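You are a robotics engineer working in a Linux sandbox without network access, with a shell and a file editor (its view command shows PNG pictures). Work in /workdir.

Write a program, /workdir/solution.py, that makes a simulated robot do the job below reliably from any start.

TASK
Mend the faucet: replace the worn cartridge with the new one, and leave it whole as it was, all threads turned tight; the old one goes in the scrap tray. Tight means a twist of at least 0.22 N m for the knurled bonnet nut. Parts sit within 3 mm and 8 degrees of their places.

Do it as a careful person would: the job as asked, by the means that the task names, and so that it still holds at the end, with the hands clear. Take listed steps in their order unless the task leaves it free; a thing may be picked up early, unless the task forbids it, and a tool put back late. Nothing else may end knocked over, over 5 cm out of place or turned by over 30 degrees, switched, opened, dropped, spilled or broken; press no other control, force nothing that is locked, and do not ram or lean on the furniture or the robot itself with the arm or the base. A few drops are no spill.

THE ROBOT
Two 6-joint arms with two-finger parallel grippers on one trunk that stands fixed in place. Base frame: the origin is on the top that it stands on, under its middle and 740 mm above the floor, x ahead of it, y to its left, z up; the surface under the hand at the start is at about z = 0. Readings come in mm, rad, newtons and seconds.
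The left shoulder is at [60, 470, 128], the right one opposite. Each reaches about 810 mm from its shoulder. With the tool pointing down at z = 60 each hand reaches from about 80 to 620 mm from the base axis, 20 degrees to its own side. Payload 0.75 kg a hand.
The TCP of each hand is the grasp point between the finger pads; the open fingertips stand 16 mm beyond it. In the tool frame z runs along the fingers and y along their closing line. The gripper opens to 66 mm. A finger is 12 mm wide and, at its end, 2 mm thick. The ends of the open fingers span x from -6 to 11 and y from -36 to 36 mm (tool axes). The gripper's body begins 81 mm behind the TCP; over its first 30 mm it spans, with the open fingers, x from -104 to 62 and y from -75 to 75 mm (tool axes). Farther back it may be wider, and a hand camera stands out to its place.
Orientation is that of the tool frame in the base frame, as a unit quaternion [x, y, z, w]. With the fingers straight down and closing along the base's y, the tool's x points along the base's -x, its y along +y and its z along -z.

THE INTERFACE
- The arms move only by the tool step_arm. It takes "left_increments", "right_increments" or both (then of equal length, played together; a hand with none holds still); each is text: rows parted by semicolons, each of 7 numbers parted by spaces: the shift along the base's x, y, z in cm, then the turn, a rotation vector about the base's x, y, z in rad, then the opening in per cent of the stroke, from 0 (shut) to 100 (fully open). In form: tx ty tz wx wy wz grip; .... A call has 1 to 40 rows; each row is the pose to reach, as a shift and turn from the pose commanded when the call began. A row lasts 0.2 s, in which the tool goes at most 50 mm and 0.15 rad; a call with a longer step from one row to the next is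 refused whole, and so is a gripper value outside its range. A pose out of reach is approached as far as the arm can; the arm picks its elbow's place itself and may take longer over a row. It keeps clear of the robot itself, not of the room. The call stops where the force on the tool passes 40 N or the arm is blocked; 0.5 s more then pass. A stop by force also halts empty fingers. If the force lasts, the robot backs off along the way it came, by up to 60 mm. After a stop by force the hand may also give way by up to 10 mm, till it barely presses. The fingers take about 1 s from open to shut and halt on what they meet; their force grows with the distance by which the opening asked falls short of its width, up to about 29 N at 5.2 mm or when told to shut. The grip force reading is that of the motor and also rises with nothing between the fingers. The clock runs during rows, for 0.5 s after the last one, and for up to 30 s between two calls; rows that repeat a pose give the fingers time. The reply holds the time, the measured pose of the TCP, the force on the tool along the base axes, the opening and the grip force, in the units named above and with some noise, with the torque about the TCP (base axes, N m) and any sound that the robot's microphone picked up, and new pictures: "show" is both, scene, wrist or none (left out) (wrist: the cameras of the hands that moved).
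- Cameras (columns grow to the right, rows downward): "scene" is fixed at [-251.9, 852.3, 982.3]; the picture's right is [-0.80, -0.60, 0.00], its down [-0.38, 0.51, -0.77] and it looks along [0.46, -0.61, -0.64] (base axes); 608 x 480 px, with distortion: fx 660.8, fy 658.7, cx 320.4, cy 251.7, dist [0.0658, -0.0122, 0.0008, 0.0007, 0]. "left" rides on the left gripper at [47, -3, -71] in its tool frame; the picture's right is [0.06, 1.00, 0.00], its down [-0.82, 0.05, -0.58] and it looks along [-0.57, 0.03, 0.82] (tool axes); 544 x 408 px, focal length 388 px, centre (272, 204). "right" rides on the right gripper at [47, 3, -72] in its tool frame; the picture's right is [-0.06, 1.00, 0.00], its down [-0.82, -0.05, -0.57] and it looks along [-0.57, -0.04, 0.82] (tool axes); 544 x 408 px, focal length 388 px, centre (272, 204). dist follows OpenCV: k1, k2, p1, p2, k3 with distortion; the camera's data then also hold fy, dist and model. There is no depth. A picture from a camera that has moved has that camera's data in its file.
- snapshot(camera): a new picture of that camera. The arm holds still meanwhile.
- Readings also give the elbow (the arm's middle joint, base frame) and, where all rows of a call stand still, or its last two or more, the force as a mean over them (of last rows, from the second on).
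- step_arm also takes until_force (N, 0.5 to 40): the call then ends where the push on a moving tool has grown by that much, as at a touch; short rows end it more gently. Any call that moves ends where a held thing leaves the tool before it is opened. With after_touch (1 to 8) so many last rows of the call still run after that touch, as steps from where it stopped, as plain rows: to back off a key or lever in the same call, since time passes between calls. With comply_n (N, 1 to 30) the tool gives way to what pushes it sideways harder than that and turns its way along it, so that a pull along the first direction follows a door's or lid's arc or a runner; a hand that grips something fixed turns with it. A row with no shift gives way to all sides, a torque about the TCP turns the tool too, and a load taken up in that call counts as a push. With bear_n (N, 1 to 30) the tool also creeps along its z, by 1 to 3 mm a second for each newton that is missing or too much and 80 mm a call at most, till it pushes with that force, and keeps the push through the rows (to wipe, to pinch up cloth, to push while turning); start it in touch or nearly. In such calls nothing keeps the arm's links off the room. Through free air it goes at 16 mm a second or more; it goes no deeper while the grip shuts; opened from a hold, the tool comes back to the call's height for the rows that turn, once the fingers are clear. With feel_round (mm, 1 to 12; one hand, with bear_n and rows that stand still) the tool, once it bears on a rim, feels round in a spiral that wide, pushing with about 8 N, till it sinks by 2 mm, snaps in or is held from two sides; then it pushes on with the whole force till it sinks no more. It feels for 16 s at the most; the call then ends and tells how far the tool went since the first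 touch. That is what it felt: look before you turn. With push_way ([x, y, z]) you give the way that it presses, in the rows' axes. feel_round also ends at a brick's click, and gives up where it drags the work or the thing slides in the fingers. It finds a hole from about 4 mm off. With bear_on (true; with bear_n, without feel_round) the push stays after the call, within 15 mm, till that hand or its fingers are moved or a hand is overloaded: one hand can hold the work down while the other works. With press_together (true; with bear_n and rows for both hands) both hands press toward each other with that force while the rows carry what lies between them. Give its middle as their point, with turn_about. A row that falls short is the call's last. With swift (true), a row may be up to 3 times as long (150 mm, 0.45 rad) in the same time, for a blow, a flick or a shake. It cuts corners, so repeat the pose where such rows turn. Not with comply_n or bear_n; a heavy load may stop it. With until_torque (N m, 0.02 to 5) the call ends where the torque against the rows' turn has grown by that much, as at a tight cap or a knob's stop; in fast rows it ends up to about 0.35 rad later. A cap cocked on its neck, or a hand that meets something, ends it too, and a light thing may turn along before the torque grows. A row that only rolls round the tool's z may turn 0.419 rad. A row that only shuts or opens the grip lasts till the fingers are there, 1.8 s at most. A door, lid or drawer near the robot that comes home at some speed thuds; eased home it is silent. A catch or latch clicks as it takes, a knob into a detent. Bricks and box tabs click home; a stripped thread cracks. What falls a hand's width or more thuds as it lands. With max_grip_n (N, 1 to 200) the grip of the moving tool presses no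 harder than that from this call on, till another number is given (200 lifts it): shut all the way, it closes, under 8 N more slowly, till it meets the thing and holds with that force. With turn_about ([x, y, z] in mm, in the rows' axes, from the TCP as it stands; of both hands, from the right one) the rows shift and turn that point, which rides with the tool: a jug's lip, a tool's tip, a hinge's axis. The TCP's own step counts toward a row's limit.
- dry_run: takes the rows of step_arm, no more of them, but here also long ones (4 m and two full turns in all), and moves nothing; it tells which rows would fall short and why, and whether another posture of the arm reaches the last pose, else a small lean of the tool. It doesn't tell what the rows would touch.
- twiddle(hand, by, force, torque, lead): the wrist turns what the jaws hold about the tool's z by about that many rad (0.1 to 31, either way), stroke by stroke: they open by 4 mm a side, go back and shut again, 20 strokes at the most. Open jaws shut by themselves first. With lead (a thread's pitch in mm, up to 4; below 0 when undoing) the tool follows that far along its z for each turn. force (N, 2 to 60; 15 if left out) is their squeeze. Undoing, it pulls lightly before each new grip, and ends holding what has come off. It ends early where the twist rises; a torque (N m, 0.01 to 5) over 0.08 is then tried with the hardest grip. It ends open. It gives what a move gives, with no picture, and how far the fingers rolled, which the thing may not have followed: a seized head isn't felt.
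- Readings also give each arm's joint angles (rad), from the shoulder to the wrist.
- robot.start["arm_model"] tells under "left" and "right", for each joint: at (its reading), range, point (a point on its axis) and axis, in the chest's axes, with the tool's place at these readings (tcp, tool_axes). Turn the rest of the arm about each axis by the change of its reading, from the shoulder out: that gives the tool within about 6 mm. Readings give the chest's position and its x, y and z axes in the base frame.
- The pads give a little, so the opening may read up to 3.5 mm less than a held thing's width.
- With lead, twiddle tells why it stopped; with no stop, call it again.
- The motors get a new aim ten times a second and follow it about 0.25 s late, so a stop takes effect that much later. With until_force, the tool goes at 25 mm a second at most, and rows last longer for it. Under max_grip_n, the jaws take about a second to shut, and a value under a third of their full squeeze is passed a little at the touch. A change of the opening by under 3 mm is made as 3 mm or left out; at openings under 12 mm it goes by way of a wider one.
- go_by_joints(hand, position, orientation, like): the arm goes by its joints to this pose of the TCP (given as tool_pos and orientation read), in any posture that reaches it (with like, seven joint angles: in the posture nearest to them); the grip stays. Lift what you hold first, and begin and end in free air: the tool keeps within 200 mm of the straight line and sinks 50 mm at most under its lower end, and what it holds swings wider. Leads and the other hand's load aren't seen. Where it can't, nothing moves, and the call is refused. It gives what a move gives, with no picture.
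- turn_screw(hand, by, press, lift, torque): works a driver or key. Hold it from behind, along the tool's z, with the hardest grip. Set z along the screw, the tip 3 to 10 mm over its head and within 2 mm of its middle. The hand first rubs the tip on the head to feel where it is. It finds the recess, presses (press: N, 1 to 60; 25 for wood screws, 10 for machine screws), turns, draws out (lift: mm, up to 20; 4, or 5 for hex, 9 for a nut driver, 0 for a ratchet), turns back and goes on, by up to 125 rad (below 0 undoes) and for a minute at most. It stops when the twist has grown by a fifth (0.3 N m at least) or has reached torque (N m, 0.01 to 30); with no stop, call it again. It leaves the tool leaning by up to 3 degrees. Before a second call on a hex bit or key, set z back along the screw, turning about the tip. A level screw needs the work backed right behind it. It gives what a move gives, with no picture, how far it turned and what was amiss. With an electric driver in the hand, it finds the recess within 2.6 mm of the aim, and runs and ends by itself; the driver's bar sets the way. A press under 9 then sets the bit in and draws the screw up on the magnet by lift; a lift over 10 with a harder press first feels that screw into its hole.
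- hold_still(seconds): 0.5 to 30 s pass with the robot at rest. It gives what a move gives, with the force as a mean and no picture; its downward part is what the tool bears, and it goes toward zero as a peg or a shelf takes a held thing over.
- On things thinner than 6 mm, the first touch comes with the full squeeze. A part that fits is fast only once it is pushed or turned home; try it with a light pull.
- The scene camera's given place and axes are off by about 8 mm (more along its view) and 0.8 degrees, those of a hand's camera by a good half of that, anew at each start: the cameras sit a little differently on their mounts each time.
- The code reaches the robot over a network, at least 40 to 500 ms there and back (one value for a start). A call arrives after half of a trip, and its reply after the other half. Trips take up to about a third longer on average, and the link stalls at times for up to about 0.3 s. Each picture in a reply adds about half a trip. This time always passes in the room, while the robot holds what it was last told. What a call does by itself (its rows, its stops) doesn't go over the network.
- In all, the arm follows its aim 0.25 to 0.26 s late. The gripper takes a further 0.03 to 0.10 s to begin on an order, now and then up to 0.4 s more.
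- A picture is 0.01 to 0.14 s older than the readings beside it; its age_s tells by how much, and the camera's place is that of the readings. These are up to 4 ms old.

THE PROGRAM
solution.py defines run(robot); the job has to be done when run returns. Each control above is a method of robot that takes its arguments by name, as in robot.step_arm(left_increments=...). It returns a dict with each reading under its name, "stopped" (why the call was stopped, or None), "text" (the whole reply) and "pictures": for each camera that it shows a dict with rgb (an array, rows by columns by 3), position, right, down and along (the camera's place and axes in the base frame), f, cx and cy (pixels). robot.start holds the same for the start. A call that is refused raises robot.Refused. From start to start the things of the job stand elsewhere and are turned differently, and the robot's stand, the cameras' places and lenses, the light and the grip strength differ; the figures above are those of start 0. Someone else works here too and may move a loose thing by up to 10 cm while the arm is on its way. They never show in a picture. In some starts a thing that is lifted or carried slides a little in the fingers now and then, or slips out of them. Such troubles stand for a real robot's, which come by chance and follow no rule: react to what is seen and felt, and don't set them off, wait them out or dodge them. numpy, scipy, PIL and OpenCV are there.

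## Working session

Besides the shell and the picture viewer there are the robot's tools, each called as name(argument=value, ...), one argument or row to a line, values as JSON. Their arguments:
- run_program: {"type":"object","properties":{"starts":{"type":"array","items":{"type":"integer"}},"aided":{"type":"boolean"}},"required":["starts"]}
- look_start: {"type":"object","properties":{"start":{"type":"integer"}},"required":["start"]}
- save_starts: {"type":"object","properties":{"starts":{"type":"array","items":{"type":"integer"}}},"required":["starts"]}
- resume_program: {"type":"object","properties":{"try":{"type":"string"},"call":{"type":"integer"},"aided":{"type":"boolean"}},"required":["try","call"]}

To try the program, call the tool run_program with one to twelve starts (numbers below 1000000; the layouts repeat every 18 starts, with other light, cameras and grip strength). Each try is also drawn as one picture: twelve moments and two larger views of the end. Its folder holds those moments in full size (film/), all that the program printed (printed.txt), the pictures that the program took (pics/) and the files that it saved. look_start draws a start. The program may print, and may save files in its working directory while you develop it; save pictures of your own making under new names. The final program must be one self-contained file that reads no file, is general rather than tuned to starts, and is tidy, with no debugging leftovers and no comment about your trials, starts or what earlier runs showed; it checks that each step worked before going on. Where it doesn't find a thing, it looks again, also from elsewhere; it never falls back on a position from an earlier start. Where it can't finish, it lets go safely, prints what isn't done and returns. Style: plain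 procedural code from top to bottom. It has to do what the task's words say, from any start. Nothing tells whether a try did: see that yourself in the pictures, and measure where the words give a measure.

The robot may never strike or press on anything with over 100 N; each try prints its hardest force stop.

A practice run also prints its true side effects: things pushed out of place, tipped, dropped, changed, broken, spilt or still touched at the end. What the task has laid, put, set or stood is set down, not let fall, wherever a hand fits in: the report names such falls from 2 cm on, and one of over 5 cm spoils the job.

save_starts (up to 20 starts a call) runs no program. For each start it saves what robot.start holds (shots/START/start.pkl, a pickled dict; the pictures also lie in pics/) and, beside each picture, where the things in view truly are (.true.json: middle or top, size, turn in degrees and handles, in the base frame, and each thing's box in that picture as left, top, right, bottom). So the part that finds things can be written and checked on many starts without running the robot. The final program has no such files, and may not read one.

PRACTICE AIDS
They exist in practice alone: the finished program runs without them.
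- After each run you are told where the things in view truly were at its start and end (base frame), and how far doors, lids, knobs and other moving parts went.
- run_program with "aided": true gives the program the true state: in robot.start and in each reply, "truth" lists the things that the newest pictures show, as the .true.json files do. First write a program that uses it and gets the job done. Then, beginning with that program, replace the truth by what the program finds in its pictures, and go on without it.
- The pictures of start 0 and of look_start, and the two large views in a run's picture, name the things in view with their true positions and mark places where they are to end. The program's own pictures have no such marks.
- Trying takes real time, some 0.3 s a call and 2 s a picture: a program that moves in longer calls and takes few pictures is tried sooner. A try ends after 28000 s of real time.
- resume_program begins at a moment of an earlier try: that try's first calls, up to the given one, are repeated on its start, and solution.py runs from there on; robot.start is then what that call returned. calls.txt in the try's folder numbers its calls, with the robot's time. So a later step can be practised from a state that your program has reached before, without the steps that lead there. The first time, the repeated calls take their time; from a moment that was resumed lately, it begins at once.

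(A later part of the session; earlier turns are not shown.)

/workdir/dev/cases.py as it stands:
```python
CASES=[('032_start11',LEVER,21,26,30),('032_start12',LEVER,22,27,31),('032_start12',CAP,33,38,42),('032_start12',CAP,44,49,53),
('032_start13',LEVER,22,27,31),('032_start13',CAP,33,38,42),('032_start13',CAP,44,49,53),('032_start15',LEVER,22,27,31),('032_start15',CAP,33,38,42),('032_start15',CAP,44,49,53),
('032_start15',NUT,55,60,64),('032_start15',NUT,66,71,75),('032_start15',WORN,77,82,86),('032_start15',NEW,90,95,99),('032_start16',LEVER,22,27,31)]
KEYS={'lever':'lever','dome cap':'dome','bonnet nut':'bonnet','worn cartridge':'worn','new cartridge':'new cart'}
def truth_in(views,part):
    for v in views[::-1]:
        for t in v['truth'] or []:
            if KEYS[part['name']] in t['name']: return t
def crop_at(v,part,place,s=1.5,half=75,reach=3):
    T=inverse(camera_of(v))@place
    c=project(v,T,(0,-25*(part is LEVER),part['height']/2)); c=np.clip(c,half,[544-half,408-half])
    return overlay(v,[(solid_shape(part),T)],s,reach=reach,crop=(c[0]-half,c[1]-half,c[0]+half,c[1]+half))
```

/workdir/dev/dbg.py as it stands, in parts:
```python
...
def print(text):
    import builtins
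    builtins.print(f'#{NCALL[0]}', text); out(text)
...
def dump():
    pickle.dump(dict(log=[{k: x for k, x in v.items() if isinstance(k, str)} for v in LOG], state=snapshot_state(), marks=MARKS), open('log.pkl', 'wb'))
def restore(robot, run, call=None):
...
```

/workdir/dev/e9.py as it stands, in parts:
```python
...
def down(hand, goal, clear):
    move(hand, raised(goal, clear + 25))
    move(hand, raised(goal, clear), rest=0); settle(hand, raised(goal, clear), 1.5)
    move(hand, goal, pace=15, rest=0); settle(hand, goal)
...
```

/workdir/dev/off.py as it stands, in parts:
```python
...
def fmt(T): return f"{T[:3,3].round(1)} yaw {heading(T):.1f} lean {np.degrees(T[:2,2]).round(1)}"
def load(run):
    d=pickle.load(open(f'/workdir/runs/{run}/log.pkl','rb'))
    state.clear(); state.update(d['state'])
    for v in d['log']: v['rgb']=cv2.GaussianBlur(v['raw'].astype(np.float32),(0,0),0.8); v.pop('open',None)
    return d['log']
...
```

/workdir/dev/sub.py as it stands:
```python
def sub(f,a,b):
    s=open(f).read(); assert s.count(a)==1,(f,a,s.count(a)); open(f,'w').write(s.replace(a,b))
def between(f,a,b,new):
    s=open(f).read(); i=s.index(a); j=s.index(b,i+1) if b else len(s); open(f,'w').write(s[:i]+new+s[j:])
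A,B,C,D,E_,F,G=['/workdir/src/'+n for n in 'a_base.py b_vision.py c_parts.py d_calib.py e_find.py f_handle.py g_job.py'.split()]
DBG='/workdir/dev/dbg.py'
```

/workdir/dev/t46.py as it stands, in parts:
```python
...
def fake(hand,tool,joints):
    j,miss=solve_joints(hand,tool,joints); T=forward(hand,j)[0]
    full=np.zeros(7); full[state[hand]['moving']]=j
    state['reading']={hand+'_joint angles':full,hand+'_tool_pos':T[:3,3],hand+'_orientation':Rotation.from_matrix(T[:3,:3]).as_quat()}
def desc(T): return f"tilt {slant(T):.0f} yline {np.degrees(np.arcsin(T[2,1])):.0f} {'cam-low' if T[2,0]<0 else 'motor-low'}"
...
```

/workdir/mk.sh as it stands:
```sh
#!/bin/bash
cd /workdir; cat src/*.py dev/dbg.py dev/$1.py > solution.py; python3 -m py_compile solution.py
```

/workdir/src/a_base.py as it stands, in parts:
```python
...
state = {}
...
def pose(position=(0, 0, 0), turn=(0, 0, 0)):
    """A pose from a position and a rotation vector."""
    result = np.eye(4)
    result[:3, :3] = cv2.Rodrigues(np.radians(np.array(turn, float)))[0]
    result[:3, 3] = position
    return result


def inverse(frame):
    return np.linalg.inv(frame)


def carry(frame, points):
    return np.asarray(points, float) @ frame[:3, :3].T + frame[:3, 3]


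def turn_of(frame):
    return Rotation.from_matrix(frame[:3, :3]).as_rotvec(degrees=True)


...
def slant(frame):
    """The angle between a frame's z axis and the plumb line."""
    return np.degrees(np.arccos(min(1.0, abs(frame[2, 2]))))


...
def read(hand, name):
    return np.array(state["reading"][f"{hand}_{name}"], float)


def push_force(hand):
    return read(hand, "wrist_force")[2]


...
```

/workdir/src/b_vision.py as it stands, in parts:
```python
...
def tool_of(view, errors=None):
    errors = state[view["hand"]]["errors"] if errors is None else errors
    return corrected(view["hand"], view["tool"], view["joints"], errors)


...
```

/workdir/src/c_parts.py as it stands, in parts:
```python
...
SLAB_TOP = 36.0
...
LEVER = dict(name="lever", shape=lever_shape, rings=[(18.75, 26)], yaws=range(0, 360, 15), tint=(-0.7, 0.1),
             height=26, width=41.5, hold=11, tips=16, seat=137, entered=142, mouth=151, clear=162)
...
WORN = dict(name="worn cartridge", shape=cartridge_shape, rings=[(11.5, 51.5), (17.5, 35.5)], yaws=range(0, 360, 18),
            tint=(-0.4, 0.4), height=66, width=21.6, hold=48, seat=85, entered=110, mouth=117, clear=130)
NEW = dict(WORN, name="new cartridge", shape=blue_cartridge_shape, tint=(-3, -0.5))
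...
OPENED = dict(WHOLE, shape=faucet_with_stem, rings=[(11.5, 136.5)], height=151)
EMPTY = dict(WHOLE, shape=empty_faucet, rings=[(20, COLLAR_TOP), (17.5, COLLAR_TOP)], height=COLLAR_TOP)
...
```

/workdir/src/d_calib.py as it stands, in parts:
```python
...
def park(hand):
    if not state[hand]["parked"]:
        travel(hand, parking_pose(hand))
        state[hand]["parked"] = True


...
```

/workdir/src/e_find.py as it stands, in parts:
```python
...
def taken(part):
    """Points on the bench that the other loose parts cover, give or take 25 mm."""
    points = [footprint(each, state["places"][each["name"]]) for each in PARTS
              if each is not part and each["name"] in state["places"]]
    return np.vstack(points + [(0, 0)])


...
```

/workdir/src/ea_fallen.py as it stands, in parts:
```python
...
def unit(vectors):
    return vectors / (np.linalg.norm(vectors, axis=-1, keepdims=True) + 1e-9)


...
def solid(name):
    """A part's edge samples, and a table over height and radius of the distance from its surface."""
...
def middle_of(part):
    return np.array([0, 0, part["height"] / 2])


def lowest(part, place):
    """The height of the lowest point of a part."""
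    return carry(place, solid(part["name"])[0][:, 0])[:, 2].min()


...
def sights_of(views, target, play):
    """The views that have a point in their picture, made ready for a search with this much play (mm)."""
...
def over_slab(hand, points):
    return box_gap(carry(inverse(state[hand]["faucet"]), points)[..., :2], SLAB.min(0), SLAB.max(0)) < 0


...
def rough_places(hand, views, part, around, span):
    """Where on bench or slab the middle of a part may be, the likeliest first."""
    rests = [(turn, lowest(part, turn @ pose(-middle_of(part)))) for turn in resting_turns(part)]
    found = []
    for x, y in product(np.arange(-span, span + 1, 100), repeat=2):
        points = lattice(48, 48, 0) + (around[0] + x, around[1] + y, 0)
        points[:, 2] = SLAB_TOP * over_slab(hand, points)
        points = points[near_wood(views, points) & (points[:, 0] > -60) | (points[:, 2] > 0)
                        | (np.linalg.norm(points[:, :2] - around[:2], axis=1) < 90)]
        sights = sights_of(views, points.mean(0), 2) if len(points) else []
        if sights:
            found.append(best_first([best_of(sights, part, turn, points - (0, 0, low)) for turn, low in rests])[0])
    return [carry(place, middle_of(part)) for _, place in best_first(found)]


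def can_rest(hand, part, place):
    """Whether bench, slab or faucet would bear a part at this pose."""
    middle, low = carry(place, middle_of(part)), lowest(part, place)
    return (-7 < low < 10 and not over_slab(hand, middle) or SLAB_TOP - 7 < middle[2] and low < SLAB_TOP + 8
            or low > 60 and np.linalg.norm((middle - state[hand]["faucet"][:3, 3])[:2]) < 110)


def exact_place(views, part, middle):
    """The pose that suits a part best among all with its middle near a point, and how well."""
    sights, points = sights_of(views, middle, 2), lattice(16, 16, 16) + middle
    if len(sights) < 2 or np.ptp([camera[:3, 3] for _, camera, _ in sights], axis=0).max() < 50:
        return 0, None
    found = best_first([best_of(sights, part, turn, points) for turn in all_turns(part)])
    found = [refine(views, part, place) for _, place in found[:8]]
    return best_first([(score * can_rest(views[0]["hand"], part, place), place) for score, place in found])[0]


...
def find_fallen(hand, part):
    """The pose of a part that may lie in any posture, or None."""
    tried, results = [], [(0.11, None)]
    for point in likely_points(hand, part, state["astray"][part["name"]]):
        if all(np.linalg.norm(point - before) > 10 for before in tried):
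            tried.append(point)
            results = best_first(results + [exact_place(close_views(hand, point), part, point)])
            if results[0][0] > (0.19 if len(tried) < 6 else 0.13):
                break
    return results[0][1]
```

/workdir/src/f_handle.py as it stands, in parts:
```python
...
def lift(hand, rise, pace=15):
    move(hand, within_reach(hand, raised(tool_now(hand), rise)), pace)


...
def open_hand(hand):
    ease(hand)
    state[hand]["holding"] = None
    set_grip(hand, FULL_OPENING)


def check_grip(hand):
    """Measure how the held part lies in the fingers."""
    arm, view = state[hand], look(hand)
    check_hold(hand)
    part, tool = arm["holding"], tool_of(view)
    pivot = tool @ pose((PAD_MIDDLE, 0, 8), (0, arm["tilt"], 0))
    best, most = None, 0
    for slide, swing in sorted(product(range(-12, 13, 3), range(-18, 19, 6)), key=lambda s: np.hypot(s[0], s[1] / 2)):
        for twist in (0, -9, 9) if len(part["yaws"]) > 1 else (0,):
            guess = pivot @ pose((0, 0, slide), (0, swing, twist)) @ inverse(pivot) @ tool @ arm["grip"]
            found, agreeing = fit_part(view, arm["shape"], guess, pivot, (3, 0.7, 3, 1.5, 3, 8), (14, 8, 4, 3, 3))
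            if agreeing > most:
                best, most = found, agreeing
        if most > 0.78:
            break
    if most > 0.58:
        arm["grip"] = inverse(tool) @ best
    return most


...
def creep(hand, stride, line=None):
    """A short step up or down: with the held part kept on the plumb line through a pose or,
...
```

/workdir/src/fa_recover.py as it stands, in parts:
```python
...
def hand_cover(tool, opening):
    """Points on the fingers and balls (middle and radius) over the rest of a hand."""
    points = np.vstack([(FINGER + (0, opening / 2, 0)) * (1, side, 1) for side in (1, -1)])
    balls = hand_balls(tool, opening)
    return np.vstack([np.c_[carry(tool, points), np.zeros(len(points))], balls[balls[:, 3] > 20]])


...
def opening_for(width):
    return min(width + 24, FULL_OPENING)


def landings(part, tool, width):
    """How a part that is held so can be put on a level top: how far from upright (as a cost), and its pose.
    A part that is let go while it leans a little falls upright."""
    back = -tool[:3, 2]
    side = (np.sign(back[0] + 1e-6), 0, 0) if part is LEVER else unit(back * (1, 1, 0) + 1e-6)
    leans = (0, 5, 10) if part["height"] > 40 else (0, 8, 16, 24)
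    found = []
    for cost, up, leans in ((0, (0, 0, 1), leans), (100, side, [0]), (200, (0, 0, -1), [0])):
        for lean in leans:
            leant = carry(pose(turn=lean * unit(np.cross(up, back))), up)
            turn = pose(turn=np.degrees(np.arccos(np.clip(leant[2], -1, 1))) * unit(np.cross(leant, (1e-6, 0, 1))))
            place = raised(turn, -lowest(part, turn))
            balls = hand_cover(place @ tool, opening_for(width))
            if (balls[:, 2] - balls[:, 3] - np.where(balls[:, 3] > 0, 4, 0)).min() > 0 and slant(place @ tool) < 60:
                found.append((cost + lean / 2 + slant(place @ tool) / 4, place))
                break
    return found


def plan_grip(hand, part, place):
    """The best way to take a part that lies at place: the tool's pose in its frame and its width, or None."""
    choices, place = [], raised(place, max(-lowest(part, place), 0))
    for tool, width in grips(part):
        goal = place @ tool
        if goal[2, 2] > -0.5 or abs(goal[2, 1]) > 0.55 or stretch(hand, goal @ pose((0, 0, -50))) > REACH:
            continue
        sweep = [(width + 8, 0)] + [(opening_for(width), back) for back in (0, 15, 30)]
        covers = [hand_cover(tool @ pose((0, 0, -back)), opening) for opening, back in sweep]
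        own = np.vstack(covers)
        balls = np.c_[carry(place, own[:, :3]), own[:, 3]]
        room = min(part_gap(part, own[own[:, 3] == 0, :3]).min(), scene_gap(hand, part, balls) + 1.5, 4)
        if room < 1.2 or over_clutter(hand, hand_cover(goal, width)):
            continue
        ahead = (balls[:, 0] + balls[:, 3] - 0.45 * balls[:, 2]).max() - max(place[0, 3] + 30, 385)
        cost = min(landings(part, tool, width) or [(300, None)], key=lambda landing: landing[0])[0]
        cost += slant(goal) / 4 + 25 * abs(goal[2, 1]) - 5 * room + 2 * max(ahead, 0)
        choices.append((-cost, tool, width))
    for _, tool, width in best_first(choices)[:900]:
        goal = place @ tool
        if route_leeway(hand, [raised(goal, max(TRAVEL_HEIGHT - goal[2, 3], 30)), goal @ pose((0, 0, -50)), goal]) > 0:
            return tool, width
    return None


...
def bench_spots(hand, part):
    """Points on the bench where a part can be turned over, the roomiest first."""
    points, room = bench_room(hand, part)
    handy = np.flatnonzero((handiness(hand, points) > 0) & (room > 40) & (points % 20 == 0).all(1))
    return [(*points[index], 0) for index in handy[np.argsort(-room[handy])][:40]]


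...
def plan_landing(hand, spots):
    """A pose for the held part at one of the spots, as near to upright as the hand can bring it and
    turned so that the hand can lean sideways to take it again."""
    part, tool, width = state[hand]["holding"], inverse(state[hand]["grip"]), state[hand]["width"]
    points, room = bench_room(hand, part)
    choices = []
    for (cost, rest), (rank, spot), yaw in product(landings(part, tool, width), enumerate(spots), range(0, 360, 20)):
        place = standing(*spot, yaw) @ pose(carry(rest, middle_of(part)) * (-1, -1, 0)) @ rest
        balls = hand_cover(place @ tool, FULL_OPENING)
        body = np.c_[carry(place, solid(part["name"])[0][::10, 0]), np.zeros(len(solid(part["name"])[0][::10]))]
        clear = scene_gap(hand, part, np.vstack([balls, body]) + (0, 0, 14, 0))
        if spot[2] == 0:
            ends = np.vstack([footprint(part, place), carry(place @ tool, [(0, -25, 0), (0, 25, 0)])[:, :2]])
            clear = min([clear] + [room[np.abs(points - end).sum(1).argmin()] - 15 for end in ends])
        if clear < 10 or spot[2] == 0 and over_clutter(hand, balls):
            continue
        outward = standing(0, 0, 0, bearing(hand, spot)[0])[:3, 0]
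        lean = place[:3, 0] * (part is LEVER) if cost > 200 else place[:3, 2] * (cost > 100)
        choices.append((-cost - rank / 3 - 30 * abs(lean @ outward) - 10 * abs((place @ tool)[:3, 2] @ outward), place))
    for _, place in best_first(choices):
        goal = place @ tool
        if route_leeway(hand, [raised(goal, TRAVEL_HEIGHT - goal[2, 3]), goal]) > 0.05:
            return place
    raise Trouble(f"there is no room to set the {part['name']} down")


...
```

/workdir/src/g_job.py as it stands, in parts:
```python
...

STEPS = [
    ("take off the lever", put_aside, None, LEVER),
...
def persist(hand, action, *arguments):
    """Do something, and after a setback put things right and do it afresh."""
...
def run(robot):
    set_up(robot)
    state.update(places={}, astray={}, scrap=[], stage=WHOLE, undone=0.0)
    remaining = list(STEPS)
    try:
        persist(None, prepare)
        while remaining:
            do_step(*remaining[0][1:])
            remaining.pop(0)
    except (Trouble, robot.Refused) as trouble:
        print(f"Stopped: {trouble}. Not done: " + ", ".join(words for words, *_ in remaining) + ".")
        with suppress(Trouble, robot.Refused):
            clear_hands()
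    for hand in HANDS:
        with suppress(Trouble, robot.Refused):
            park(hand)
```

```bash
cd /workdir && cp -r src src_old5 && cat >> dev/sub.py <<'EOF'
EA='/workdir/src/ea_fallen.py'; FA='/workdir/src/fa_recover.py'
EOF
cat > dev/e1.py <<'EOF'
exec(open('/workdir/dev/sub.py').read())
between(FA,'def landings(','def plan_grip(','''@cache
def releases(name):
    """For upright, on its side and upside down: the directions in a part's frame that may point up when
    it is let go, for it to fall into that posture, and a cost that grows with the lean."""
    most = 16 if name in (WORN["name"], NEW["name"]) else 40
    around = range(0, 360, 10)
    sides = (-20, -10, 0, 10, 160, 170, 180, 190, 200) if name == LEVER["name"] else around
    postures = []
    for cost, rest, leans, ways in ((0, 0, range(0, most + 1, 4), around), (100, 90, (0, 5, 10), sides),
                                    (200, 180, (0, 8, 16), around)):
        lean, way = np.array(list(product(leans, ways))).T
        polar, way = np.radians([rest - lean, way])
        ups = np.c_[np.sin(polar) * np.cos(way), np.sin(polar) * np.sin(way), np.cos(polar)]
        postures.append((ups, cost + (lean / most) ** 2 * 20))
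    return postures


def landings(part, tool, width):
    """The ways to put a part that is held so on a level top, the best first: the cost, which way is
    up in the part's frame, and the height of its origin. The last is with the hand straight down."""
    balls = hand_cover(tool, opening_for(width))
    found = []
    for ups, costs in releases(part["name"]) + [(-tool[None, :3, 2], np.array([300]))]:
        low = (solid(part["name"])[0][::3, 0] @ ups.T).min(0)
        under = ((balls[:, :3] @ ups.T).T - balls[:, 3] - 4 * (balls[:, 3] > 0)).min(1)
        fall, tilt = np.maximum(low - under, 0), np.degrees(np.arccos(np.clip(-ups @ tool[:3, 2], -1, 1)))
        costs = costs + tilt / 4 + 2 * fall + 400 * ((fall > 8) | (tilt > 60))
        best = costs.argmin()
        found.append((costs[best], ups[best], fall[best] - low[best]))
    return sorted([landing for landing in found[:-1] if landing[0] < 400] + found[-1:], key=lambda landing: landing[0])


''')
sub(FA,'''        cost = min(landings(part, tool, width) or [(300, None)], key=lambda landing: landing[0])[0]
        cost += slant(goal) / 4''','''        cost = landings(part, tool, width)[0][0] + slant(goal) / 4''')
sub(FA,'''    for (cost, rest), (rank, spot), yaw in product(landings(part, tool, width), enumerate(spots), range(0, 360, 20)):
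        place =''','''    for (cost, up, height), (rank, spot), yaw in product(landings(part, tool, width), enumerate(spots), range(0, 360, 20)):
        rest = pose((0, 0, height), np.degrees(np.arccos(np.clip(up[2], -1, 1))) * unit(np.cross(up, (1e-6, 0, 1))))
        place =''')
sub(EA,'''def can_rest(hand, part, place):
    """Whether bench, slab or faucet would bear a part at this pose."""
    middle, low = carry(place, middle_of(part)), lowest(part, place)
    return (-7 < low < 10 and not over_slab(hand, middle) or SLAB_TOP - 7 < middle[2] and low < SLAB_TOP + 8
            or low > 60 and np.linalg.norm((middle - state[hand]["faucet"][:3, 3])[:2]) < 110)
''','''def credit(hand, part, place):
    """How far a likeness at this pose is to be trusted: not where nothing would bear the part or another
    part stands, and less among the faucet's own edges."""
    middle, low = carry(place, middle_of(part)), lowest(part, place)
    if low > 60:
        return 0.66 * (np.linalg.norm((middle - state[hand]["faucet"][:3, 3])[:2]) < 110)
    borne = -7 < low < 10 and not over_slab(hand, middle) or SLAB_TOP - 7 < middle[2] and low < SLAB_TOP + 8
    return borne and np.linalg.norm(taken(part) - middle[:2], axis=1).min() > 20
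''')
sub(EA,'score * can_rest(views[0]["hand"], part, place)','score * credit(views[0]["hand"], part, place)')
sub(EA,'''        sights = sights_of(views, points.mean(0), 2) if len(points) else []''','''        points = points[np.linalg.norm(points[:, None, :2] - taken(part), axis=2).min(1) > 25]
        sights = sights_of(views, points.mean(0), 2) if len(points) else []''')
sub(EA,'[(0.11, None)]','[(0.09, None)]')
sub(EA,'if results[0][0] > (0.19 if len(tried) < 6 else 0.13):','if results[0][0] > 0.12:')
EOF
python3 dev/e1.py && cat > dev/t49.py <<'EOF'
exec(open('/workdir/dev/off.py').read()); exec(open('/workdir/dev/t46.py').read().split('for k,')[0].split("res=pickle")[1].split('\n',1)[1])
log=load('034_start12'); state['stage']=OPENED; hand='left'; v=log[-1]
fake(hand,tool_of(v),v['joints']); state[hand]['holding']=LEVER
tool=inverse(state[hand]['grip']); print(fmt(tool), tool.round(2))
for l in landings(LEVER,tool,43): print(l)
p=plan_landing(hand,bench_spots(hand,LEVER)); print(fmt(p), desc(p@tool))
EOF
python3 dev/t49.py; (python3 dev/t46.py 0 > /tmp/a0.txt & python3 dev/t46.py 1 > /tmp/a1.txt; wait); cat /tmp/a0.txt /tmp/a1.txt
```

```text
[2.5 1.7 3.8] yaw -161.2 lean [-52.  -15.3] [[ 0.27  0.32 -0.91  2.51]
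 [ 0.21 -0.94 -0.27  1.69]
 [-0.94 -0.12 -0.32  3.79]
 [ 0.    0.    0.    1.  ]]
(np.float64(24.359174442914465), array([0.34, 0.41, 0.85]), np.float64(24.628201759173532))
(np.float64(103.94991510403347), array([0.97, 0.17, 0.17]), np.float64(20.882779421059176))
(np.float64(300.000000477274), array([0.91, 0.27, 0.32]), np.float64(25.713147468193984))
[320.  166.9  24.6] yaw 44.7 lean [  0.  -30.4] tilt 46 yline -22 cam-low
0 lever up 40 d=442 
0    at [0. 0. 8.] w 43 pick tilt 11 yline 3 motor-low -> [ 63. 180.] up 12 tilt 18 yline -0 cam-low 5s 8s
2 dome cap up 8 d=489 
2    at [ 0.  0. 10.] w 51 pick tilt 3 yline -1 motor-low -> [ 81. 180.] up 4 tilt 1 yline -0 cam-low 4s 6s
4 lever up 176 d=367 
4    at [0. 0. 3.] w 43 pick tilt 31 yline 2 motor-low -> [ 73. 200.] up 90 tilt 56 yline -10 cam-low 5s 9s
4    at [  0. -40.  22.] w 8 pick tilt 0 yline -0 cam-low -> [ 73. 200.] up 32 tilt 58 yline -58 cam-low 2s 8s
4    at [ 0.  0. 18.] w 43 pick tilt 28 yline 20 cam-low -> [ 81. 200.] up 4 tilt 1 yline -0 motor-low 3s 6s
6 dome cap up 41 d=470 
6    at [0. 0. 5.] w 51 pick tilt 31 yline 1 cam-low -> [ 82. 200.] up 8 tilt 2 yline -0 motor-low 3s 5s
8 dome cap up 8 d=477 
8    at [0. 0. 8.] w 51 pick tilt 3 yline -1 motor-low -> [  81. -200.] up 4 tilt 1 yline 0 cam-low 6s 7s
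10 bonnet nut up 15 d=476 
10    at [ 0.  0. 10.] w 45 pick tilt 5 yline -0 cam-low -> [  81. -201.] up 8 tilt 2 yline -1 motor-low 1s 3s
12 worn cartridge up 70 d=490 
12    at [ 0.  0. 16.] w 35 pick tilt 45 yline -0 motor-low -> [  80. -200.] up 0 tilt 25 yline -0 cam-low 1s 2s
14 lever up 34 d=534 
14    at [0. 0. 8.] w 43 pick tilt 8 yline -7 motor-low -> [  78. -199.] up 8 tilt 22 yline 1 cam-low 2s 5s
1 lever up 176 d=352 
1    at [0. 0. 3.] w 43 pick tilt 57 yline 1 cam-low -> [ 73. 200.] up 90 tilt 30 yline 0 motor-low 4s 9s
1    at [0. 0. 3.] w 43 pick tilt 5 yline -0 motor-low -> [ 67. 200.] up 32 tilt 53 yline -0 cam-low 2s 7s
1    at [ 0.  0. 18.] w 43 pick tilt 30 yline -27 motor-low -> [ 81. 180.] up 4 tilt 1 yline 0 cam-low 3s 6s
3 dome cap up 40 d=490 
3    at [0. 0. 5.] w 51 pick tilt 30 yline 5 cam-low -> [ 82. 180.] up 8 tilt 2 yline -0 motor-low 4s 5s
5 dome cap up 1 d=472 
5    at [ 0.  0. 10.] w 51 pick tilt 1 yline 0 motor-low -> [ 80. 200.] up 0 tilt 0 yline 0 motor-low 5s 7s
7 lever up 89 d=313 
7    at [  0. -40.  22.] w 8 pick tilt 17 yline -1 motor-low -> [ 106. -202.] up 32 tilt 59 yline -58 cam-low 1s 6s
7    at [ 0.  0. 18.] w 43 pick tilt 25 yline -20 motor-low -> [  78. -200.] up 8 tilt 2 yline 0 cam-low 4s 7s
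9 dome cap up 4 d=565 
9    at [ 0.  0. 10.] w 51 pick tilt 9 yline -2 cam-low -> [  81. -200.] up 4 tilt 1 yline 0 cam-low 1s 3s
11 bonnet nut up 176 d=597 
11    at [0. 0. 3.] w 45 pick tilt 23 yline 1 cam-low -> [  81. -200.] up 172 tilt 12 yline -0 cam-low 1s 2s
11    at [0. 0. 3.] w 45 pick tilt 52 yline -0 cam-low -> [ 108. -201.] up 90 tilt 30 yline -0 motor-low 2s 5s
11    at [ 0.  0. 10.] w 45 pick tilt 60 yline -0 cam-low -> [  79. -200.] up 8 tilt 22 yline -0 motor-low 1s 3s
13 new cartridge up 89 d=338 
13    at [ 0.  0. 22.] w 35 pick tilt 28 yline -14 motor-low -> [ 75. 200.] up 8 tilt 57 yline 1 cam-low 1s 3s
```

```bash
cd /workdir && cat > dev/e2.py <<'EOF'
exec(open('/workdir/dev/sub.py').read())
sub(FA,'''        costs = costs + tilt / 4 + 2 * fall + 400''','''        costs = costs + tilt / 4 + 25 * np.abs(ups @ tool[:3, 1]) + 2 * fall + 400''')
EOF
python3 dev/e2.py; (python3 dev/t46.py 0 > /tmp/a0.txt & python3 dev/t46.py 1 > /tmp/a1.txt; wait); cat /tmp/a0.txt /tmp/a1.txt | grep -E '^(1|4|7|11) '; ./mk.sh rec2
```

```text
4 lever up 176 d=367 
4    at [0. 0. 3.] w 43 pick tilt 58 yline -4 cam-low -> [ 73. 200.] up 90 tilt 30 yline 0 motor-low 5s 9s
4    at [0. 0. 3.] w 43 pick tilt 5 yline -0 motor-low -> [ 87. 200.] up 32 tilt 53 yline -0 cam-low 2s 7s
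4    at [ 0.  0. 18.] w 43 pick tilt 30 yline -27 motor-low -> [ 81. 200.] up 4 tilt 1 yline 0 cam-low 4s 7s
1 lever up 176 d=352 
1    at [0. 0. 3.] w 43 pick tilt 57 yline 1 cam-low -> [ 73. 200.] up 90 tilt 30 yline 0 motor-low 5s 9s
1    at [0. 0. 3.] w 43 pick tilt 5 yline -0 motor-low -> [ 67. 200.] up 32 tilt 53 yline -0 cam-low 2s 6s
1    at [ 0.  0. 18.] w 43 pick tilt 30 yline -27 motor-low -> [ 81. 180.] up 4 tilt 1 yline 0 cam-low 3s 6s
7 lever up 89 d=313 
7    at [0. 0. 3.] w 43 pick tilt 7 yline -7 cam-low -> [  88. -200.] up 36 tilt 54 yline -0 cam-low 1s 6s
7    at [ 0.  0. 18.] w 43 pick tilt 31 yline -31 motor-low -> [  77. -200.] up 12 tilt 8 yline 0 motor-low 3s 6s
11 bonnet nut up 176 d=597 
11    at [0. 0. 3.] w 45 pick tilt 23 yline 1 cam-low -> [  81. -200.] up 172 tilt 12 yline -0 cam-low 1s 2s
11    at [0. 0. 3.] w 45 pick tilt 52 yline -0 cam-low -> [ 108. -201.] up 90 tilt 30 yline -0 motor-low 2s 5s
11    at [ 0.  0. 10.] w 45 pick tilt 60 yline -0 cam-low -> [  79. -200.] up 8 tilt 22 yline -0 motor-low 1s 3s
```

resume_program(
  try="033_start12",
  call=165,
  aided=true,
)

```text
start 12: the program ran to its end; ended at 552 s after 69 calls; force stops 0; side effects: none; picture: runs/035_start12/film.png
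truly, at the start (base frame, mm): faucet middle [207.0, 32.0, 59.0], turned -113.0 degrees; new cartridge middle [288.0, 355.0, 37.0], turned 48.0 degrees; chrome dome cap middle [239.0, 18.0, 121.0], turned -113.0 degrees; chrome lever handle middle [205.0, 33.0, 150.0], turned -113.0 degrees; scrap tray top [234.0, -245.0, 4.0], turned -85.0 degrees; faucet leaflet middle [509.0, 223.0, 133.0], turned -85.0 degrees; white parts tray middle [257.0, 336.0, 8.0], turned -58.0 degrees; scrap tray middle [234.0, -245.0, 15.0], turned -85.0 degrees
truly, at the end (base frame, mm): faucet middle [207.0, 32.0, 59.0], turned -113.0 degrees; new cartridge middle [288.0, 355.0, 37.0], turned 48.0 degrees; chrome dome cap middle [240.0, 18.0, 121.0], turned -113.0 degrees; chrome lever handle middle [332.0, 132.0, 13.0], turned 2.0 degrees; worn cartridge middle [238.0, 19.0, 118.0], turned -113.0 degrees; scrap tray top [234.0, -245.0, 4.0], turned -85.0 degrees; faucet leaflet middle [509.0, 223.0, 133.0], turned -85.0 degrees; white parts tray middle [257.0, 336.0, 8.0], turned -58.0 degrees; orange crew t-shirt middle [507.0, -418.0, 44.0], its own corners (two of the hem, then the upper outer ends) [[413.0, -425.0, 3.0], [517.0, -399.0, 2.0], [426.0, -546.0, 12.0], [438.0, -358.0, 1.0]], the middle of its top edge [617.0, -449.0, 5.0], 12% lying open; scrap tray middle [234.0, -245.0, 15.0], turned -85.0 degrees
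#234 recovered [328.6 161.1   0. ] yaw 0.6 lean [0. 0.]
```

```bash
cd /workdir && grep '^\*\*' runs/035_start12/trace.txt | cut -c1-250
```

```text
**   exact_place #189 [ 62. 218.  18.] score 0.14 [ 60. 217.  23.] up 93 low 1 | chrome lever handle [62.0, 184.0, 17.0] yaw -88.0 tilt 90 z [-13.0, 47.0]
**   plan_grip #189 left at [0. 0. 3.] w 43 tilt 20 yline 0.14 x 0.31
**   take_fallen #205  l t=479.5 p=[ 63.  224.7  43.9] yaw=-178.7 z=[16.8 -5.5] u=[ 72.1 224.3  38.5] F=[0.1, 0.5, -5.8] T=[-0.06, 0.0, -0.02] w=40.5 
**   check_grip #206 0.75 [-2.2  0.7 -2.2] yaw 170.5 lean [54.7 -4.7]
**   plan_landing #206 [326. 163.  14.] up 32 tilt 42
**   check_grip #210 0.83 [-2.3  1.1 -1.8] yaw 170.9 lean [54.8 -4.4]
**   set_down #223 [326.  163.4  14.3] yaw 21.5 lean  4 steps Fz 0..8 side 8
**   exact_place #234 [320. 160.  18.] score 0.26 [329. 161.  12.] up 0 low -2 | chrome lever handle [332.0, 132.0, 13.0] yaw 2.0 tilt 0 z [0.0, 26.0]
** recovered [328.6 161.1   0. ] yaw 0.6 lean [0. 0.]
```

View /workdir/runs/035_start12/film.png

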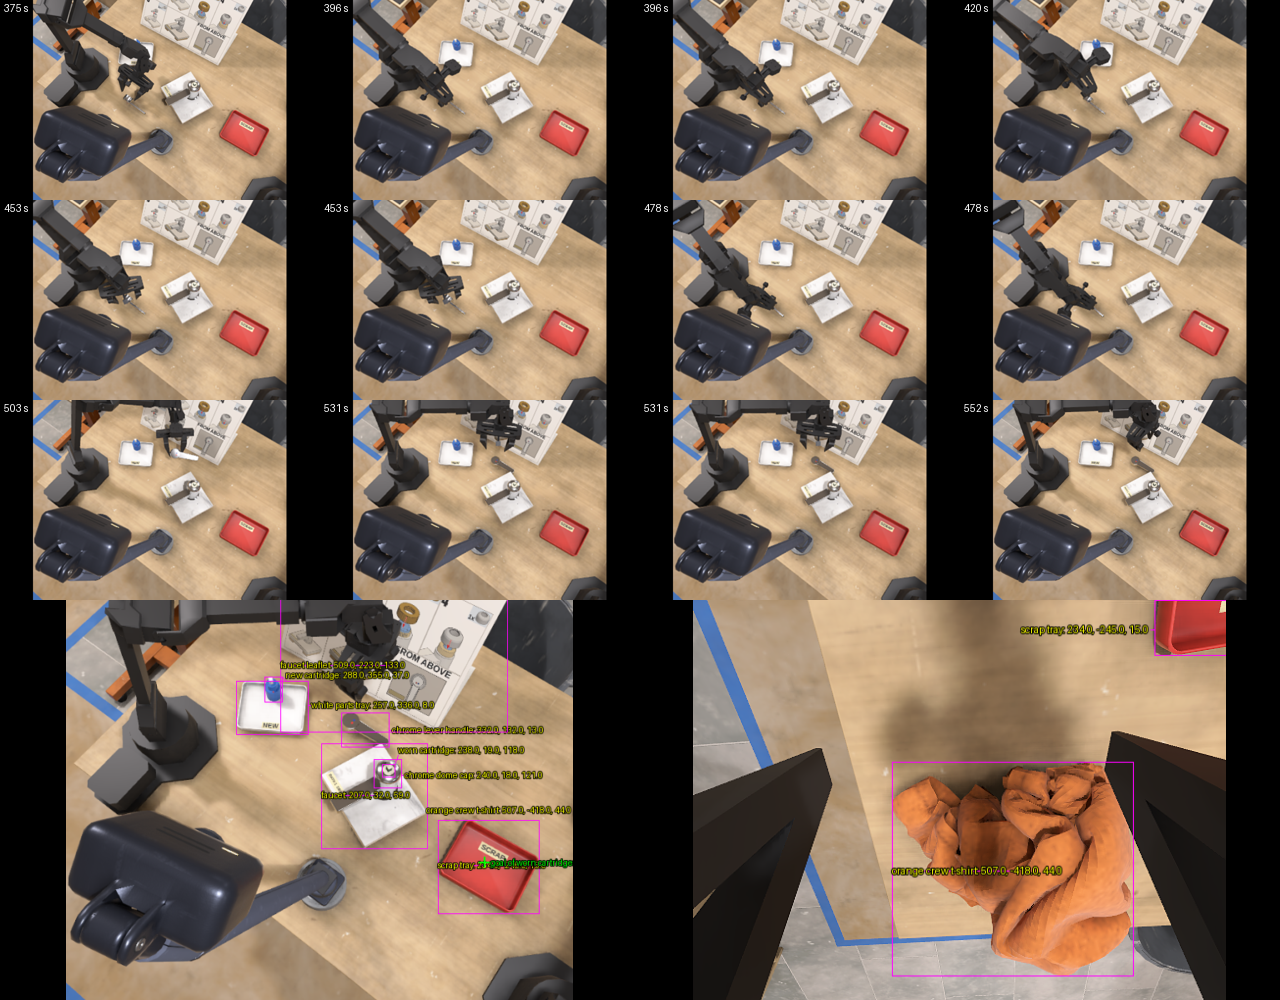

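```bash
cd /workdir && ./mk.sh rec1
```

```text
(no output)
```

resume_program(
  try="032_start11",
  call=92,
  aided=true,
)

```text
start 11: the program ran to its end; ended at 359 s after 85 calls; force stops 0; side effects: none; picture: runs/036_start11/film.png
truly, at the start (base frame, mm): faucet middle [250.0, 95.0, 59.0], turned -85.0 degrees; new cartridge middle [253.0, 263.0, 37.0], turned 162.0 degrees; chrome dome cap middle [285.0, 98.0, 121.0], turned -85.0 degrees; chrome lever handle middle [247.0, 95.0, 150.0], turned -85.0 degrees; scrap tray top [219.0, -240.0, 4.0], turned -110.0 degrees; faucet leaflet middle [482.0, 181.0, 133.0], turned -92.0 degrees; white parts tray middle [257.0, 298.0, 8.0], turned -80.0 degrees; orange crew t-shirt middle [457.0, -417.0, 44.0], its own corners (two of the hem, then the upper outer ends) [[363.0, -425.0, 3.0], [467.0, -399.0, 2.0], [376.0, -546.0, 12.0], [388.0, -358.0, 1.0]], the middle of its top edge [567.0, -449.0, 5.0], 12% lying open; scrap tray middle [219.0, -240.0, 15.0], turned -110.0 degrees
truly, at the end (base frame, mm): faucet middle [250.0, 96.0, 59.0], turned -85.0 degrees; new cartridge middle [253.0, 263.0, 37.0], turned 162.0 degrees; chrome dome cap middle [285.0, 99.0, 121.0], turned -85.0 degrees; chrome lever handle middle [49.0, 276.0, 13.0], turned 81.0 degrees; worn cartridge middle [284.0, 98.0, 118.0], turned -85.0 degrees; white parts tray middle [257.0, 298.0, 8.0], turned -80.0 degrees; orange crew t-shirt middle [457.0, -417.0, 44.0], its own corners (two of the hem, then the upper outer ends) [[363.0, -425.0, 3.0], [467.0, -399.0, 2.0], [376.0, -546.0, 12.0], [388.0, -358.0, 1.0]], the middle of its top edge [567.0, -449.0, 5.0], 12% lying open; scrap tray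 middle [219.0, -240.0, 15.0], turned -110.0 degrees
#133 Setback: something is in the way of the lever.
#177 recovered [ 15.9 279.4   1.5] yaw 80.4 lean [0. 0.]
```

resume_program(
  try="032_start13",
  call=95,
  aided=true,
)

```text
start 13: the program ran to its end; ended at 541 s after 141 calls; force stops 0; side effects: none; picture: runs/037_start13/film.png
truly, at the start (base frame, mm): faucet middle [227.0, 40.0, 59.0], turned -82.0 degrees; new cartridge middle [305.0, 347.0, 37.0], turned -107.0 degrees; chrome dome cap middle [262.0, 45.0, 121.0], turned -82.0 degrees; chrome lever handle middle [224.0, 39.0, 150.0], turned -82.0 degrees; scrap tray top [291.0, -314.0, 4.0], turned -61.0 degrees; faucet leaflet middle [558.0, 208.0, 133.0], turned -83.0 degrees; white parts tray middle [334.0, 346.0, 8.0], turned -86.0 degrees; scrap tray middle [291.0, -314.0, 15.0], turned -61.0 degrees
truly, at the end (base frame, mm): faucet middle [227.0, 40.0, 59.0], turned -82.0 degrees; new cartridge middle [305.0, 347.0, 37.0], turned -107.0 degrees; chrome dome cap middle [262.0, 45.0, 121.0], turned -82.0 degrees; chrome lever handle middle [59.0, 214.0, 13.0], turned 148.0 degrees; worn cartridge middle [261.0, 44.0, 118.0], turned -82.0 degrees; scrap tray top [291.0, -314.0, 4.0], turned -61.0 degrees; scrap tray middle [291.0, -314.0, 15.0], turned -61.0 degrees; orange crew t-shirt middle [557.0, -418.0, 44.0], its own corners (two of the hem, then the upper outer ends) [[463.0, -425.0, 3.0], [567.0, -399.0, 2.0], [476.0, -546.0, 12.0], [488.0, -358.0, 1.0]], the middle of its top edge [667.0, -449.0, 5.0], 12% lying open; white parts tray middle [334.0, 346.0, 8.0], turned -86.0 degrees
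#236 recovered [ 43.4 183.4   0. ] yaw 148.4 lean [0. 0.]
```

resume_program(
  try="032_start12",
  call=202,
  aided=true,
)

```text
start 12: the program ran to its end; ended at 472 s after 58 calls; force stops 0; side effects: none; picture: runs/038_start12/film.png
truly, at the start (base frame, mm): faucet middle [207.0, 32.0, 59.0], turned -113.0 degrees; new cartridge middle [288.0, 355.0, 37.0], turned 48.0 degrees; chrome dome cap middle [239.0, 18.0, 121.0], turned -113.0 degrees; chrome lever handle middle [205.0, 33.0, 150.0], turned -113.0 degrees; scrap tray top [234.0, -245.0, 4.0], turned -85.0 degrees; faucet leaflet middle [509.0, 223.0, 133.0], turned -85.0 degrees; white parts tray middle [257.0, 336.0, 8.0], turned -58.0 degrees; scrap tray middle [234.0, -245.0, 15.0], turned -85.0 degrees
truly, at the end (base frame, mm): faucet middle [207.0, 33.0, 59.0], turned -113.0 degrees; new cartridge middle [288.0, 355.0, 37.0], turned 48.0 degrees; knurled bonnet nut middle [240.0, 19.0, 117.0], turned -113.0 degrees; chrome dome cap middle [42.0, 223.0, 14.0], turned -143.0 degrees; chrome lever handle middle [190.0, 162.0, 13.0], turned 97.0 degrees; worn cartridge middle [238.0, 19.0, 118.0], turned -113.0 degrees; scrap tray top [234.0, -245.0, 4.0], turned -85.0 degrees; white parts tray middle [257.0, 336.0, 8.0], turned -58.0 degrees; orange crew t-shirt middle [507.0, -418.0, 44.0], its own corners (two of the hem, then the upper outer ends) [[413.0, -425.0, 3.0], [517.0, -399.0, 2.0], [426.0, -546.0, 12.0], [438.0, -358.0, 1.0]], the middle of its top edge [617.0, -449.0, 5.0], 12% lying open; scrap tray middle [234.0, -245.0, 15.0], turned -85.0 degrees
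#260 recovered [ 39.9 219.8   1.3] yaw 8.2 lean [0. 0.]
```

```bash
cd /workdir; for r in $(ls runs | tail -3); do echo == $r; grep '^\*\*' runs/$r/trace.txt | cut -c1-230; done
```

```text
== 036_start11
**   exact_place #109 [288.  94. 159.] score 0.16 [278.  93. 157.] up 40 low 100 | chrome lever handle [244.0, 95.0, 132.0] yaw -84.0 tilt 39 z [84.0, 180.0]
**   plan_grip #109 left at [0. 0. 8.] w 43 tilt 10 yline -0.03 x 0.17
**   pull #124 True 4 steps Fz -3..-2 side 5
**   take_fallen #125  l t=241.7 p=[277.4  91.7 223.7] yaw=-174.5 z=[9.1 3.2] u=[285.3  92.9 211.3] F=[-2.4, 2.8, -3.2] T=[-0.05, -0.11, 0.03] w=40.4 
**   check_grip #126 0.76 [ -6.9   0.  -12.5] yaw 90.5 lean [29.2 -0.3]
**   plan_landing #126 [ 63. 180.   4.] up 12 tilt 19
**   check_grip #129 0.70 [-9.  -1.6 -4.3] yaw 101.2 lean [41.1  7. ]
** Setback: something is in the way of the lever.
**   check_grip #142 0.70 [ -8.5   0.1 -11. ] yaw 90.2 lean [29.2 -0.3]
**   plan_landing #142 [ 16. 281.   8.] up 16 tilt 15
**   check_grip #145 0.71 [ -6.1   0.3 -13.4] yaw 89.6 lean [28.1 -0.2]
**   set_down #159 [ 16.5 280.6   8.1] yaw 80.0 lea 5 steps Fz 2..9 side 2
**   exact_place #177 [ 20. 280.  18.] score 0.25 [ 16. 280.  14.] up 1 low 1 | chrome lever handle [49.0, 276.0, 13.0] yaw 81.0 tilt 0 z [0.0, 26.0]
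** recovered [ 15.9 279.4   1.5] yaw 80.4 lean [0. 0.]
== 037_start13
**   exact_place #111 [267.  45. 158.] score 0.08 [266.  47. 131.] up 29 low 109 | chrome lever handle [158.0, 89.0, 52.0] yaw 149.0 tilt 180 z [39.0, 65.0]
**   exact_place #135 [179. 121.  49.] score 0.33 [181. 123.  52.] up 180 low 38 | chrome lever handle [158.0, 89.0, 52.0] yaw 149.0 tilt 180 z [39.0, 65.0]
**   plan_grip #135 left at [0. 0. 3.] w 43 tilt 60 yline 0.00 x -0.86
**   take_fallen #146  l t=330.4 p=[180.1 127.9  91.8] yaw=-30.8 z=[ 43.  -25.1] u=[185.1 125.   87.2] F=[-0.2, 0.5, -5.6] T=[-0.03, 0.05, -0.05] w=40.1 
**   check_grip #147 0.88 [-0.9  0.2 -3.5] yaw -0.2 lean [-48.4  -0. ]
**   plan_landing #147 [ 73. 180.  22.] up 90 tilt 32
**   check_grip #151 0.69 [-0.3  0.6 -6.7] yaw 0.6 lean [-48.9  -0.2]
**   set_down #167 [ 73.  180.   21.9] yaw -0.0 lean  6 steps Fz 1..13 side 4
**   exact_place #184 [ 60. 180.  18.] score 0.17 [ 59. 177.  22.] up 91 low 0 | chrome lever handle [55.0, 138.0, 17.0] yaw -74.0 tilt 88 z [-14.0, 47.0]
**   plan_grip #184 left at [0. 0. 3.] w 43 tilt 18 yline 0.15 x 0.27
**   take_fallen #202  l t=460.8 p=[ 64.8 187.   43.4] yaw=-177.4 z=[16.4 -5.7] u=[ 71.  186.5  36.9] F=[-0.7, 1.4, -5.3] T=[-0.09, -0.04, -0.01] w=41.7 
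**   check_grip #203 0.78 [ 0.5  0.8 -4. ] yaw 175.9 lean [56.6 -6.1]
**   plan_landing #203 [ 52. 179.  23.] up 40 tilt 58
**   check_grip #208 0.76 [ 0.9  0.6 -4.2] yaw 176.3 lean [56.4 -6. ]
**   set_down #221 [ 51.8 178.5  22.8] yaw 166.1 lea 6 steps Fz 0..8 side 2
**   exact_place #236 [ 60. 180.  18.] score 0.28 [ 44. 183.  13.] up 1 low -1 | chrome lever handle [59.0, 214.0, 13.0] yaw 148.0 tilt 0 z [0.0, 26.0]
** recovered [ 43.4 183.4   0. ] yaw 148.4 lean [0. 0.]
== 038_start12
**   exact_place #217 [234.  12. 133.] score 0.17 [221.   9. 138.] up 40 low 111 | chrome dome cap [226.0, 15.0, 137.0] yaw -108.0 tilt 41 z [103.0, 171.0]
**   plan_grip #217 left at [0. 0. 8.] w 51 tilt 25 yline -0.04 x -0.41
**   pull #228 True 1 steps Fz 0..0 side 0
**   take_fallen #229  l t=407.0 p=[223.3   8.8 183.9] yaw=13.9 z=[23.1  5. ] u=[229.5  10.1 171.4] F=[-1.2, 1.9, -3.6] T=[-0.07, -0.09, 0.03] w=50.2 
**   check_grip #230 0.67 [  1.1   0.2 -12.8] yaw -13.4 lean [-16.4  -0.6]
**   plan_landing #230 [ 43. 220.   5.] up 12 tilt 5
**   check_grip #234 0.68 [  2.    0.4 -13.5] yaw -9.8 lean [-16.5  -0.3]
**   set_down #245 [ 42.9 220.    5.3] yaw -19.6 lean  4 steps Fz 2..8 side 1
**   exact_place #260 [ 40. 220.  18.] score 0.21 [ 40. 220.  15.] up 1 low 1 | chrome dome cap [42.0, 223.0, 14.0] yaw -143.0 tilt 0 z [0.0, 28.0]
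** recovered [ 39.9 219.8   1.3] yaw 8.2 lean [0. 0.]
```

```bash
cd /workdir && cat > dev/e3.py <<'EOF'
exec(open('/workdir/dev/sub.py').read())
sub(F,'''            if agreeing > most:
                best, most = found, agreeing
        if most > 0.78:
            break
    if most > 0.58:''','''            slid = inverse(pivot) @ found @ inverse(tool @ arm["grip"]) @ pivot
            agreeing -= 0.007 * np.hypot(np.linalg.norm(slid[:3, 3]), np.linalg.norm(turn_of(slid)) / 1.5)
            if agreeing > most:
                best, most = found, agreeing
        if most > 0.74:
            break
    if most > 0.53:''')
sub(G,'''STEPS = [''','''def let_go(hand):
    """Lower what a hand still holds till it rests on something, and release it."""
    if state[hand]["holding"] is not None:
        with suppress(Setback):
            for _ in range(60):
                if push_force(hand) > 10:
                    break
                creep(hand, -4)
        open_hand(hand)
        lift(hand, 60)


STEPS = [''')
sub(G,'''        with suppress(Trouble, robot.Refused):
            park(hand)''','''        with suppress(Trouble, robot.Refused):
            let_go(hand)
            park(hand)''')
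EOF
python3 dev/e3.py; grep '== call' runs/031_start5/trace.txt; cat > dev/rec3.py <<'EOF'
def run(robot):
    name,part,hand='031_start5',WORN,'right'
    call=sorted(pickle.load(open(f'/workdir/runs/{name}/log.pkl','rb'))['marks'])[3]
    restore(robot,name,call); state['stage']=EMPTY; state['places'][part['name']]=state[hand]['faucet']
    state['astray'][part['name']]=carry(state[hand]['faucet'],(0,0,160))
    try: persist(hand, lambda: None); print('recovered '+fmt(state['places'][part['name']]))
    except Trouble as e: print(e)
    finally: dump()
EOF
./mk.sh rec1
```

```text
** == call 45 put_aside lever
** == call 77 put_aside dome cap
** == call 127 put_aside bonnet nut
** == call 198 scrap worn cartridge
** == call 287 fit_cartridge new cartridge
** == call 373 screw_on bonnet nut
** == call 461 press_on dome cap
** == call 515 press_on lever
```

resume_program(
  try="032_start15",
  call=321,
  aided=true,
)

```text
start 15: the program ran to its end; ended at 1073 s after 222 calls; force stops 0; side effects: none; picture: runs/039_start15/film.png
truly, at the start (base frame, mm): faucet middle [268.0, -67.0, 59.0], turned -83.0 degrees; new cartridge middle [298.0, 273.0, 37.0], turned -77.0 degrees; chrome dome cap middle [303.0, -63.0, 121.0], turned -83.0 degrees; chrome lever handle middle [265.0, -67.0, 150.0], turned -83.0 degrees; scrap tray top [301.0, -315.0, 4.0], turned -66.0 degrees; scrap tray middle [301.0, -315.0, 15.0], turned -66.0 degrees; white parts tray middle [301.0, 241.0, 8.0], turned -86.0 degrees; faucet leaflet middle [524.0, 181.0, 133.0], turned -86.0 degrees; orange crew t-shirt middle [507.0, -468.0, 44.0], its own corners (two of the hem, then the upper outer ends) [[413.0, -475.0, 3.0], [517.0, -449.0, 2.0], [426.0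, -596.0, 12.0], [438.0, -408.0, 1.0]], the middle of its top edge [617.0, -499.0, 5.0], 12% lying open
truly, at the end (base frame, mm): faucet middle [268.0, -68.0, 59.0], turned -83.0 degrees; new cartridge middle [298.0, 273.0, 37.0], turned -77.0 degrees; knurled bonnet nut middle [53.0, -200.0, 8.0], turned -11.0 degrees; chrome dome cap middle [402.0, -37.0, 14.0], turned 159.0 degrees; chrome lever handle middle [154.0, -154.0, 17.0], turned 150.0 degrees; worn cartridge middle [302.0, -64.0, 118.0], turned -83.0 degrees; scrap tray top [301.0, -315.0, 4.0], turned -66.0 degrees; scrap tray middle [301.0, -315.0, 15.0], turned -66.0 degrees; white parts tray middle [301.0, 241.0, 8.0], turned -86.0 degrees; faucet leaflet middle [525.0, 181.0, 133.0], turned -86.0 degrees
#428 Setback: the bonnet nut slipped out of the right hand.
#543 recovered [  61.6 -200.5    3.7] yaw -3.9 lean [0. 0.]
```

resume_program(
  try="032_start15",
  call=395,
  aided=true,
)

```text
start 15: the program ran to its end; ended at 861 s after 61 calls; force stops 0; side effects: none; picture: runs/040_start15/film.png
truly, at the start (base frame, mm): faucet middle [268.0, -67.0, 59.0], turned -83.0 degrees; new cartridge middle [298.0, 273.0, 37.0], turned -77.0 degrees; chrome dome cap middle [303.0, -63.0, 121.0], turned -83.0 degrees; chrome lever handle middle [265.0, -67.0, 150.0], turned -83.0 degrees; scrap tray top [301.0, -315.0, 4.0], turned -66.0 degrees; scrap tray middle [301.0, -315.0, 15.0], turned -66.0 degrees; white parts tray middle [301.0, 241.0, 8.0], turned -86.0 degrees; faucet leaflet middle [524.0, 181.0, 133.0], turned -86.0 degrees; orange crew t-shirt middle [507.0, -468.0, 44.0], its own corners (two of the hem, then the upper outer ends) [[413.0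, -475.0, 3.0], [517.0, -449.0, 2.0], [426.0, -596.0, 12.0], [438.0, -408.0, 1.0]], the middle of its top edge [617.0, -499.0, 5.0], 12% lying open
truly, at the end (base frame, mm): faucet middle [268.0, -69.0, 59.0], turned -84.0 degrees; new cartridge middle [298.0, 273.0, 37.0], turned -77.0 degrees; knurled bonnet nut middle [400.0, 18.0, 8.0], turned -60.0 degrees; chrome dome cap middle [407.0, -34.0, 14.0], turned 164.0 degrees; chrome lever handle middle [154.0, -154.0, 17.0], turned 149.0 degrees; worn cartridge middle [48.0, -200.0, 33.0], turned 49.0 degrees; scrap tray top [301.0, -315.0, 4.0], turned -66.0 degrees; scrap tray middle [301.0, -315.0, 15.0], turned -66.0 degrees; white parts tray middle [301.0, 241.0, 8.0], turned -86.0 degrees; faucet leaflet middle [525.0, 181.0, 133.0], turned -86.0 degrees
#456 recovered [  55.4 -199.     4.1] yaw 6.2 lean [0. 0.]
```

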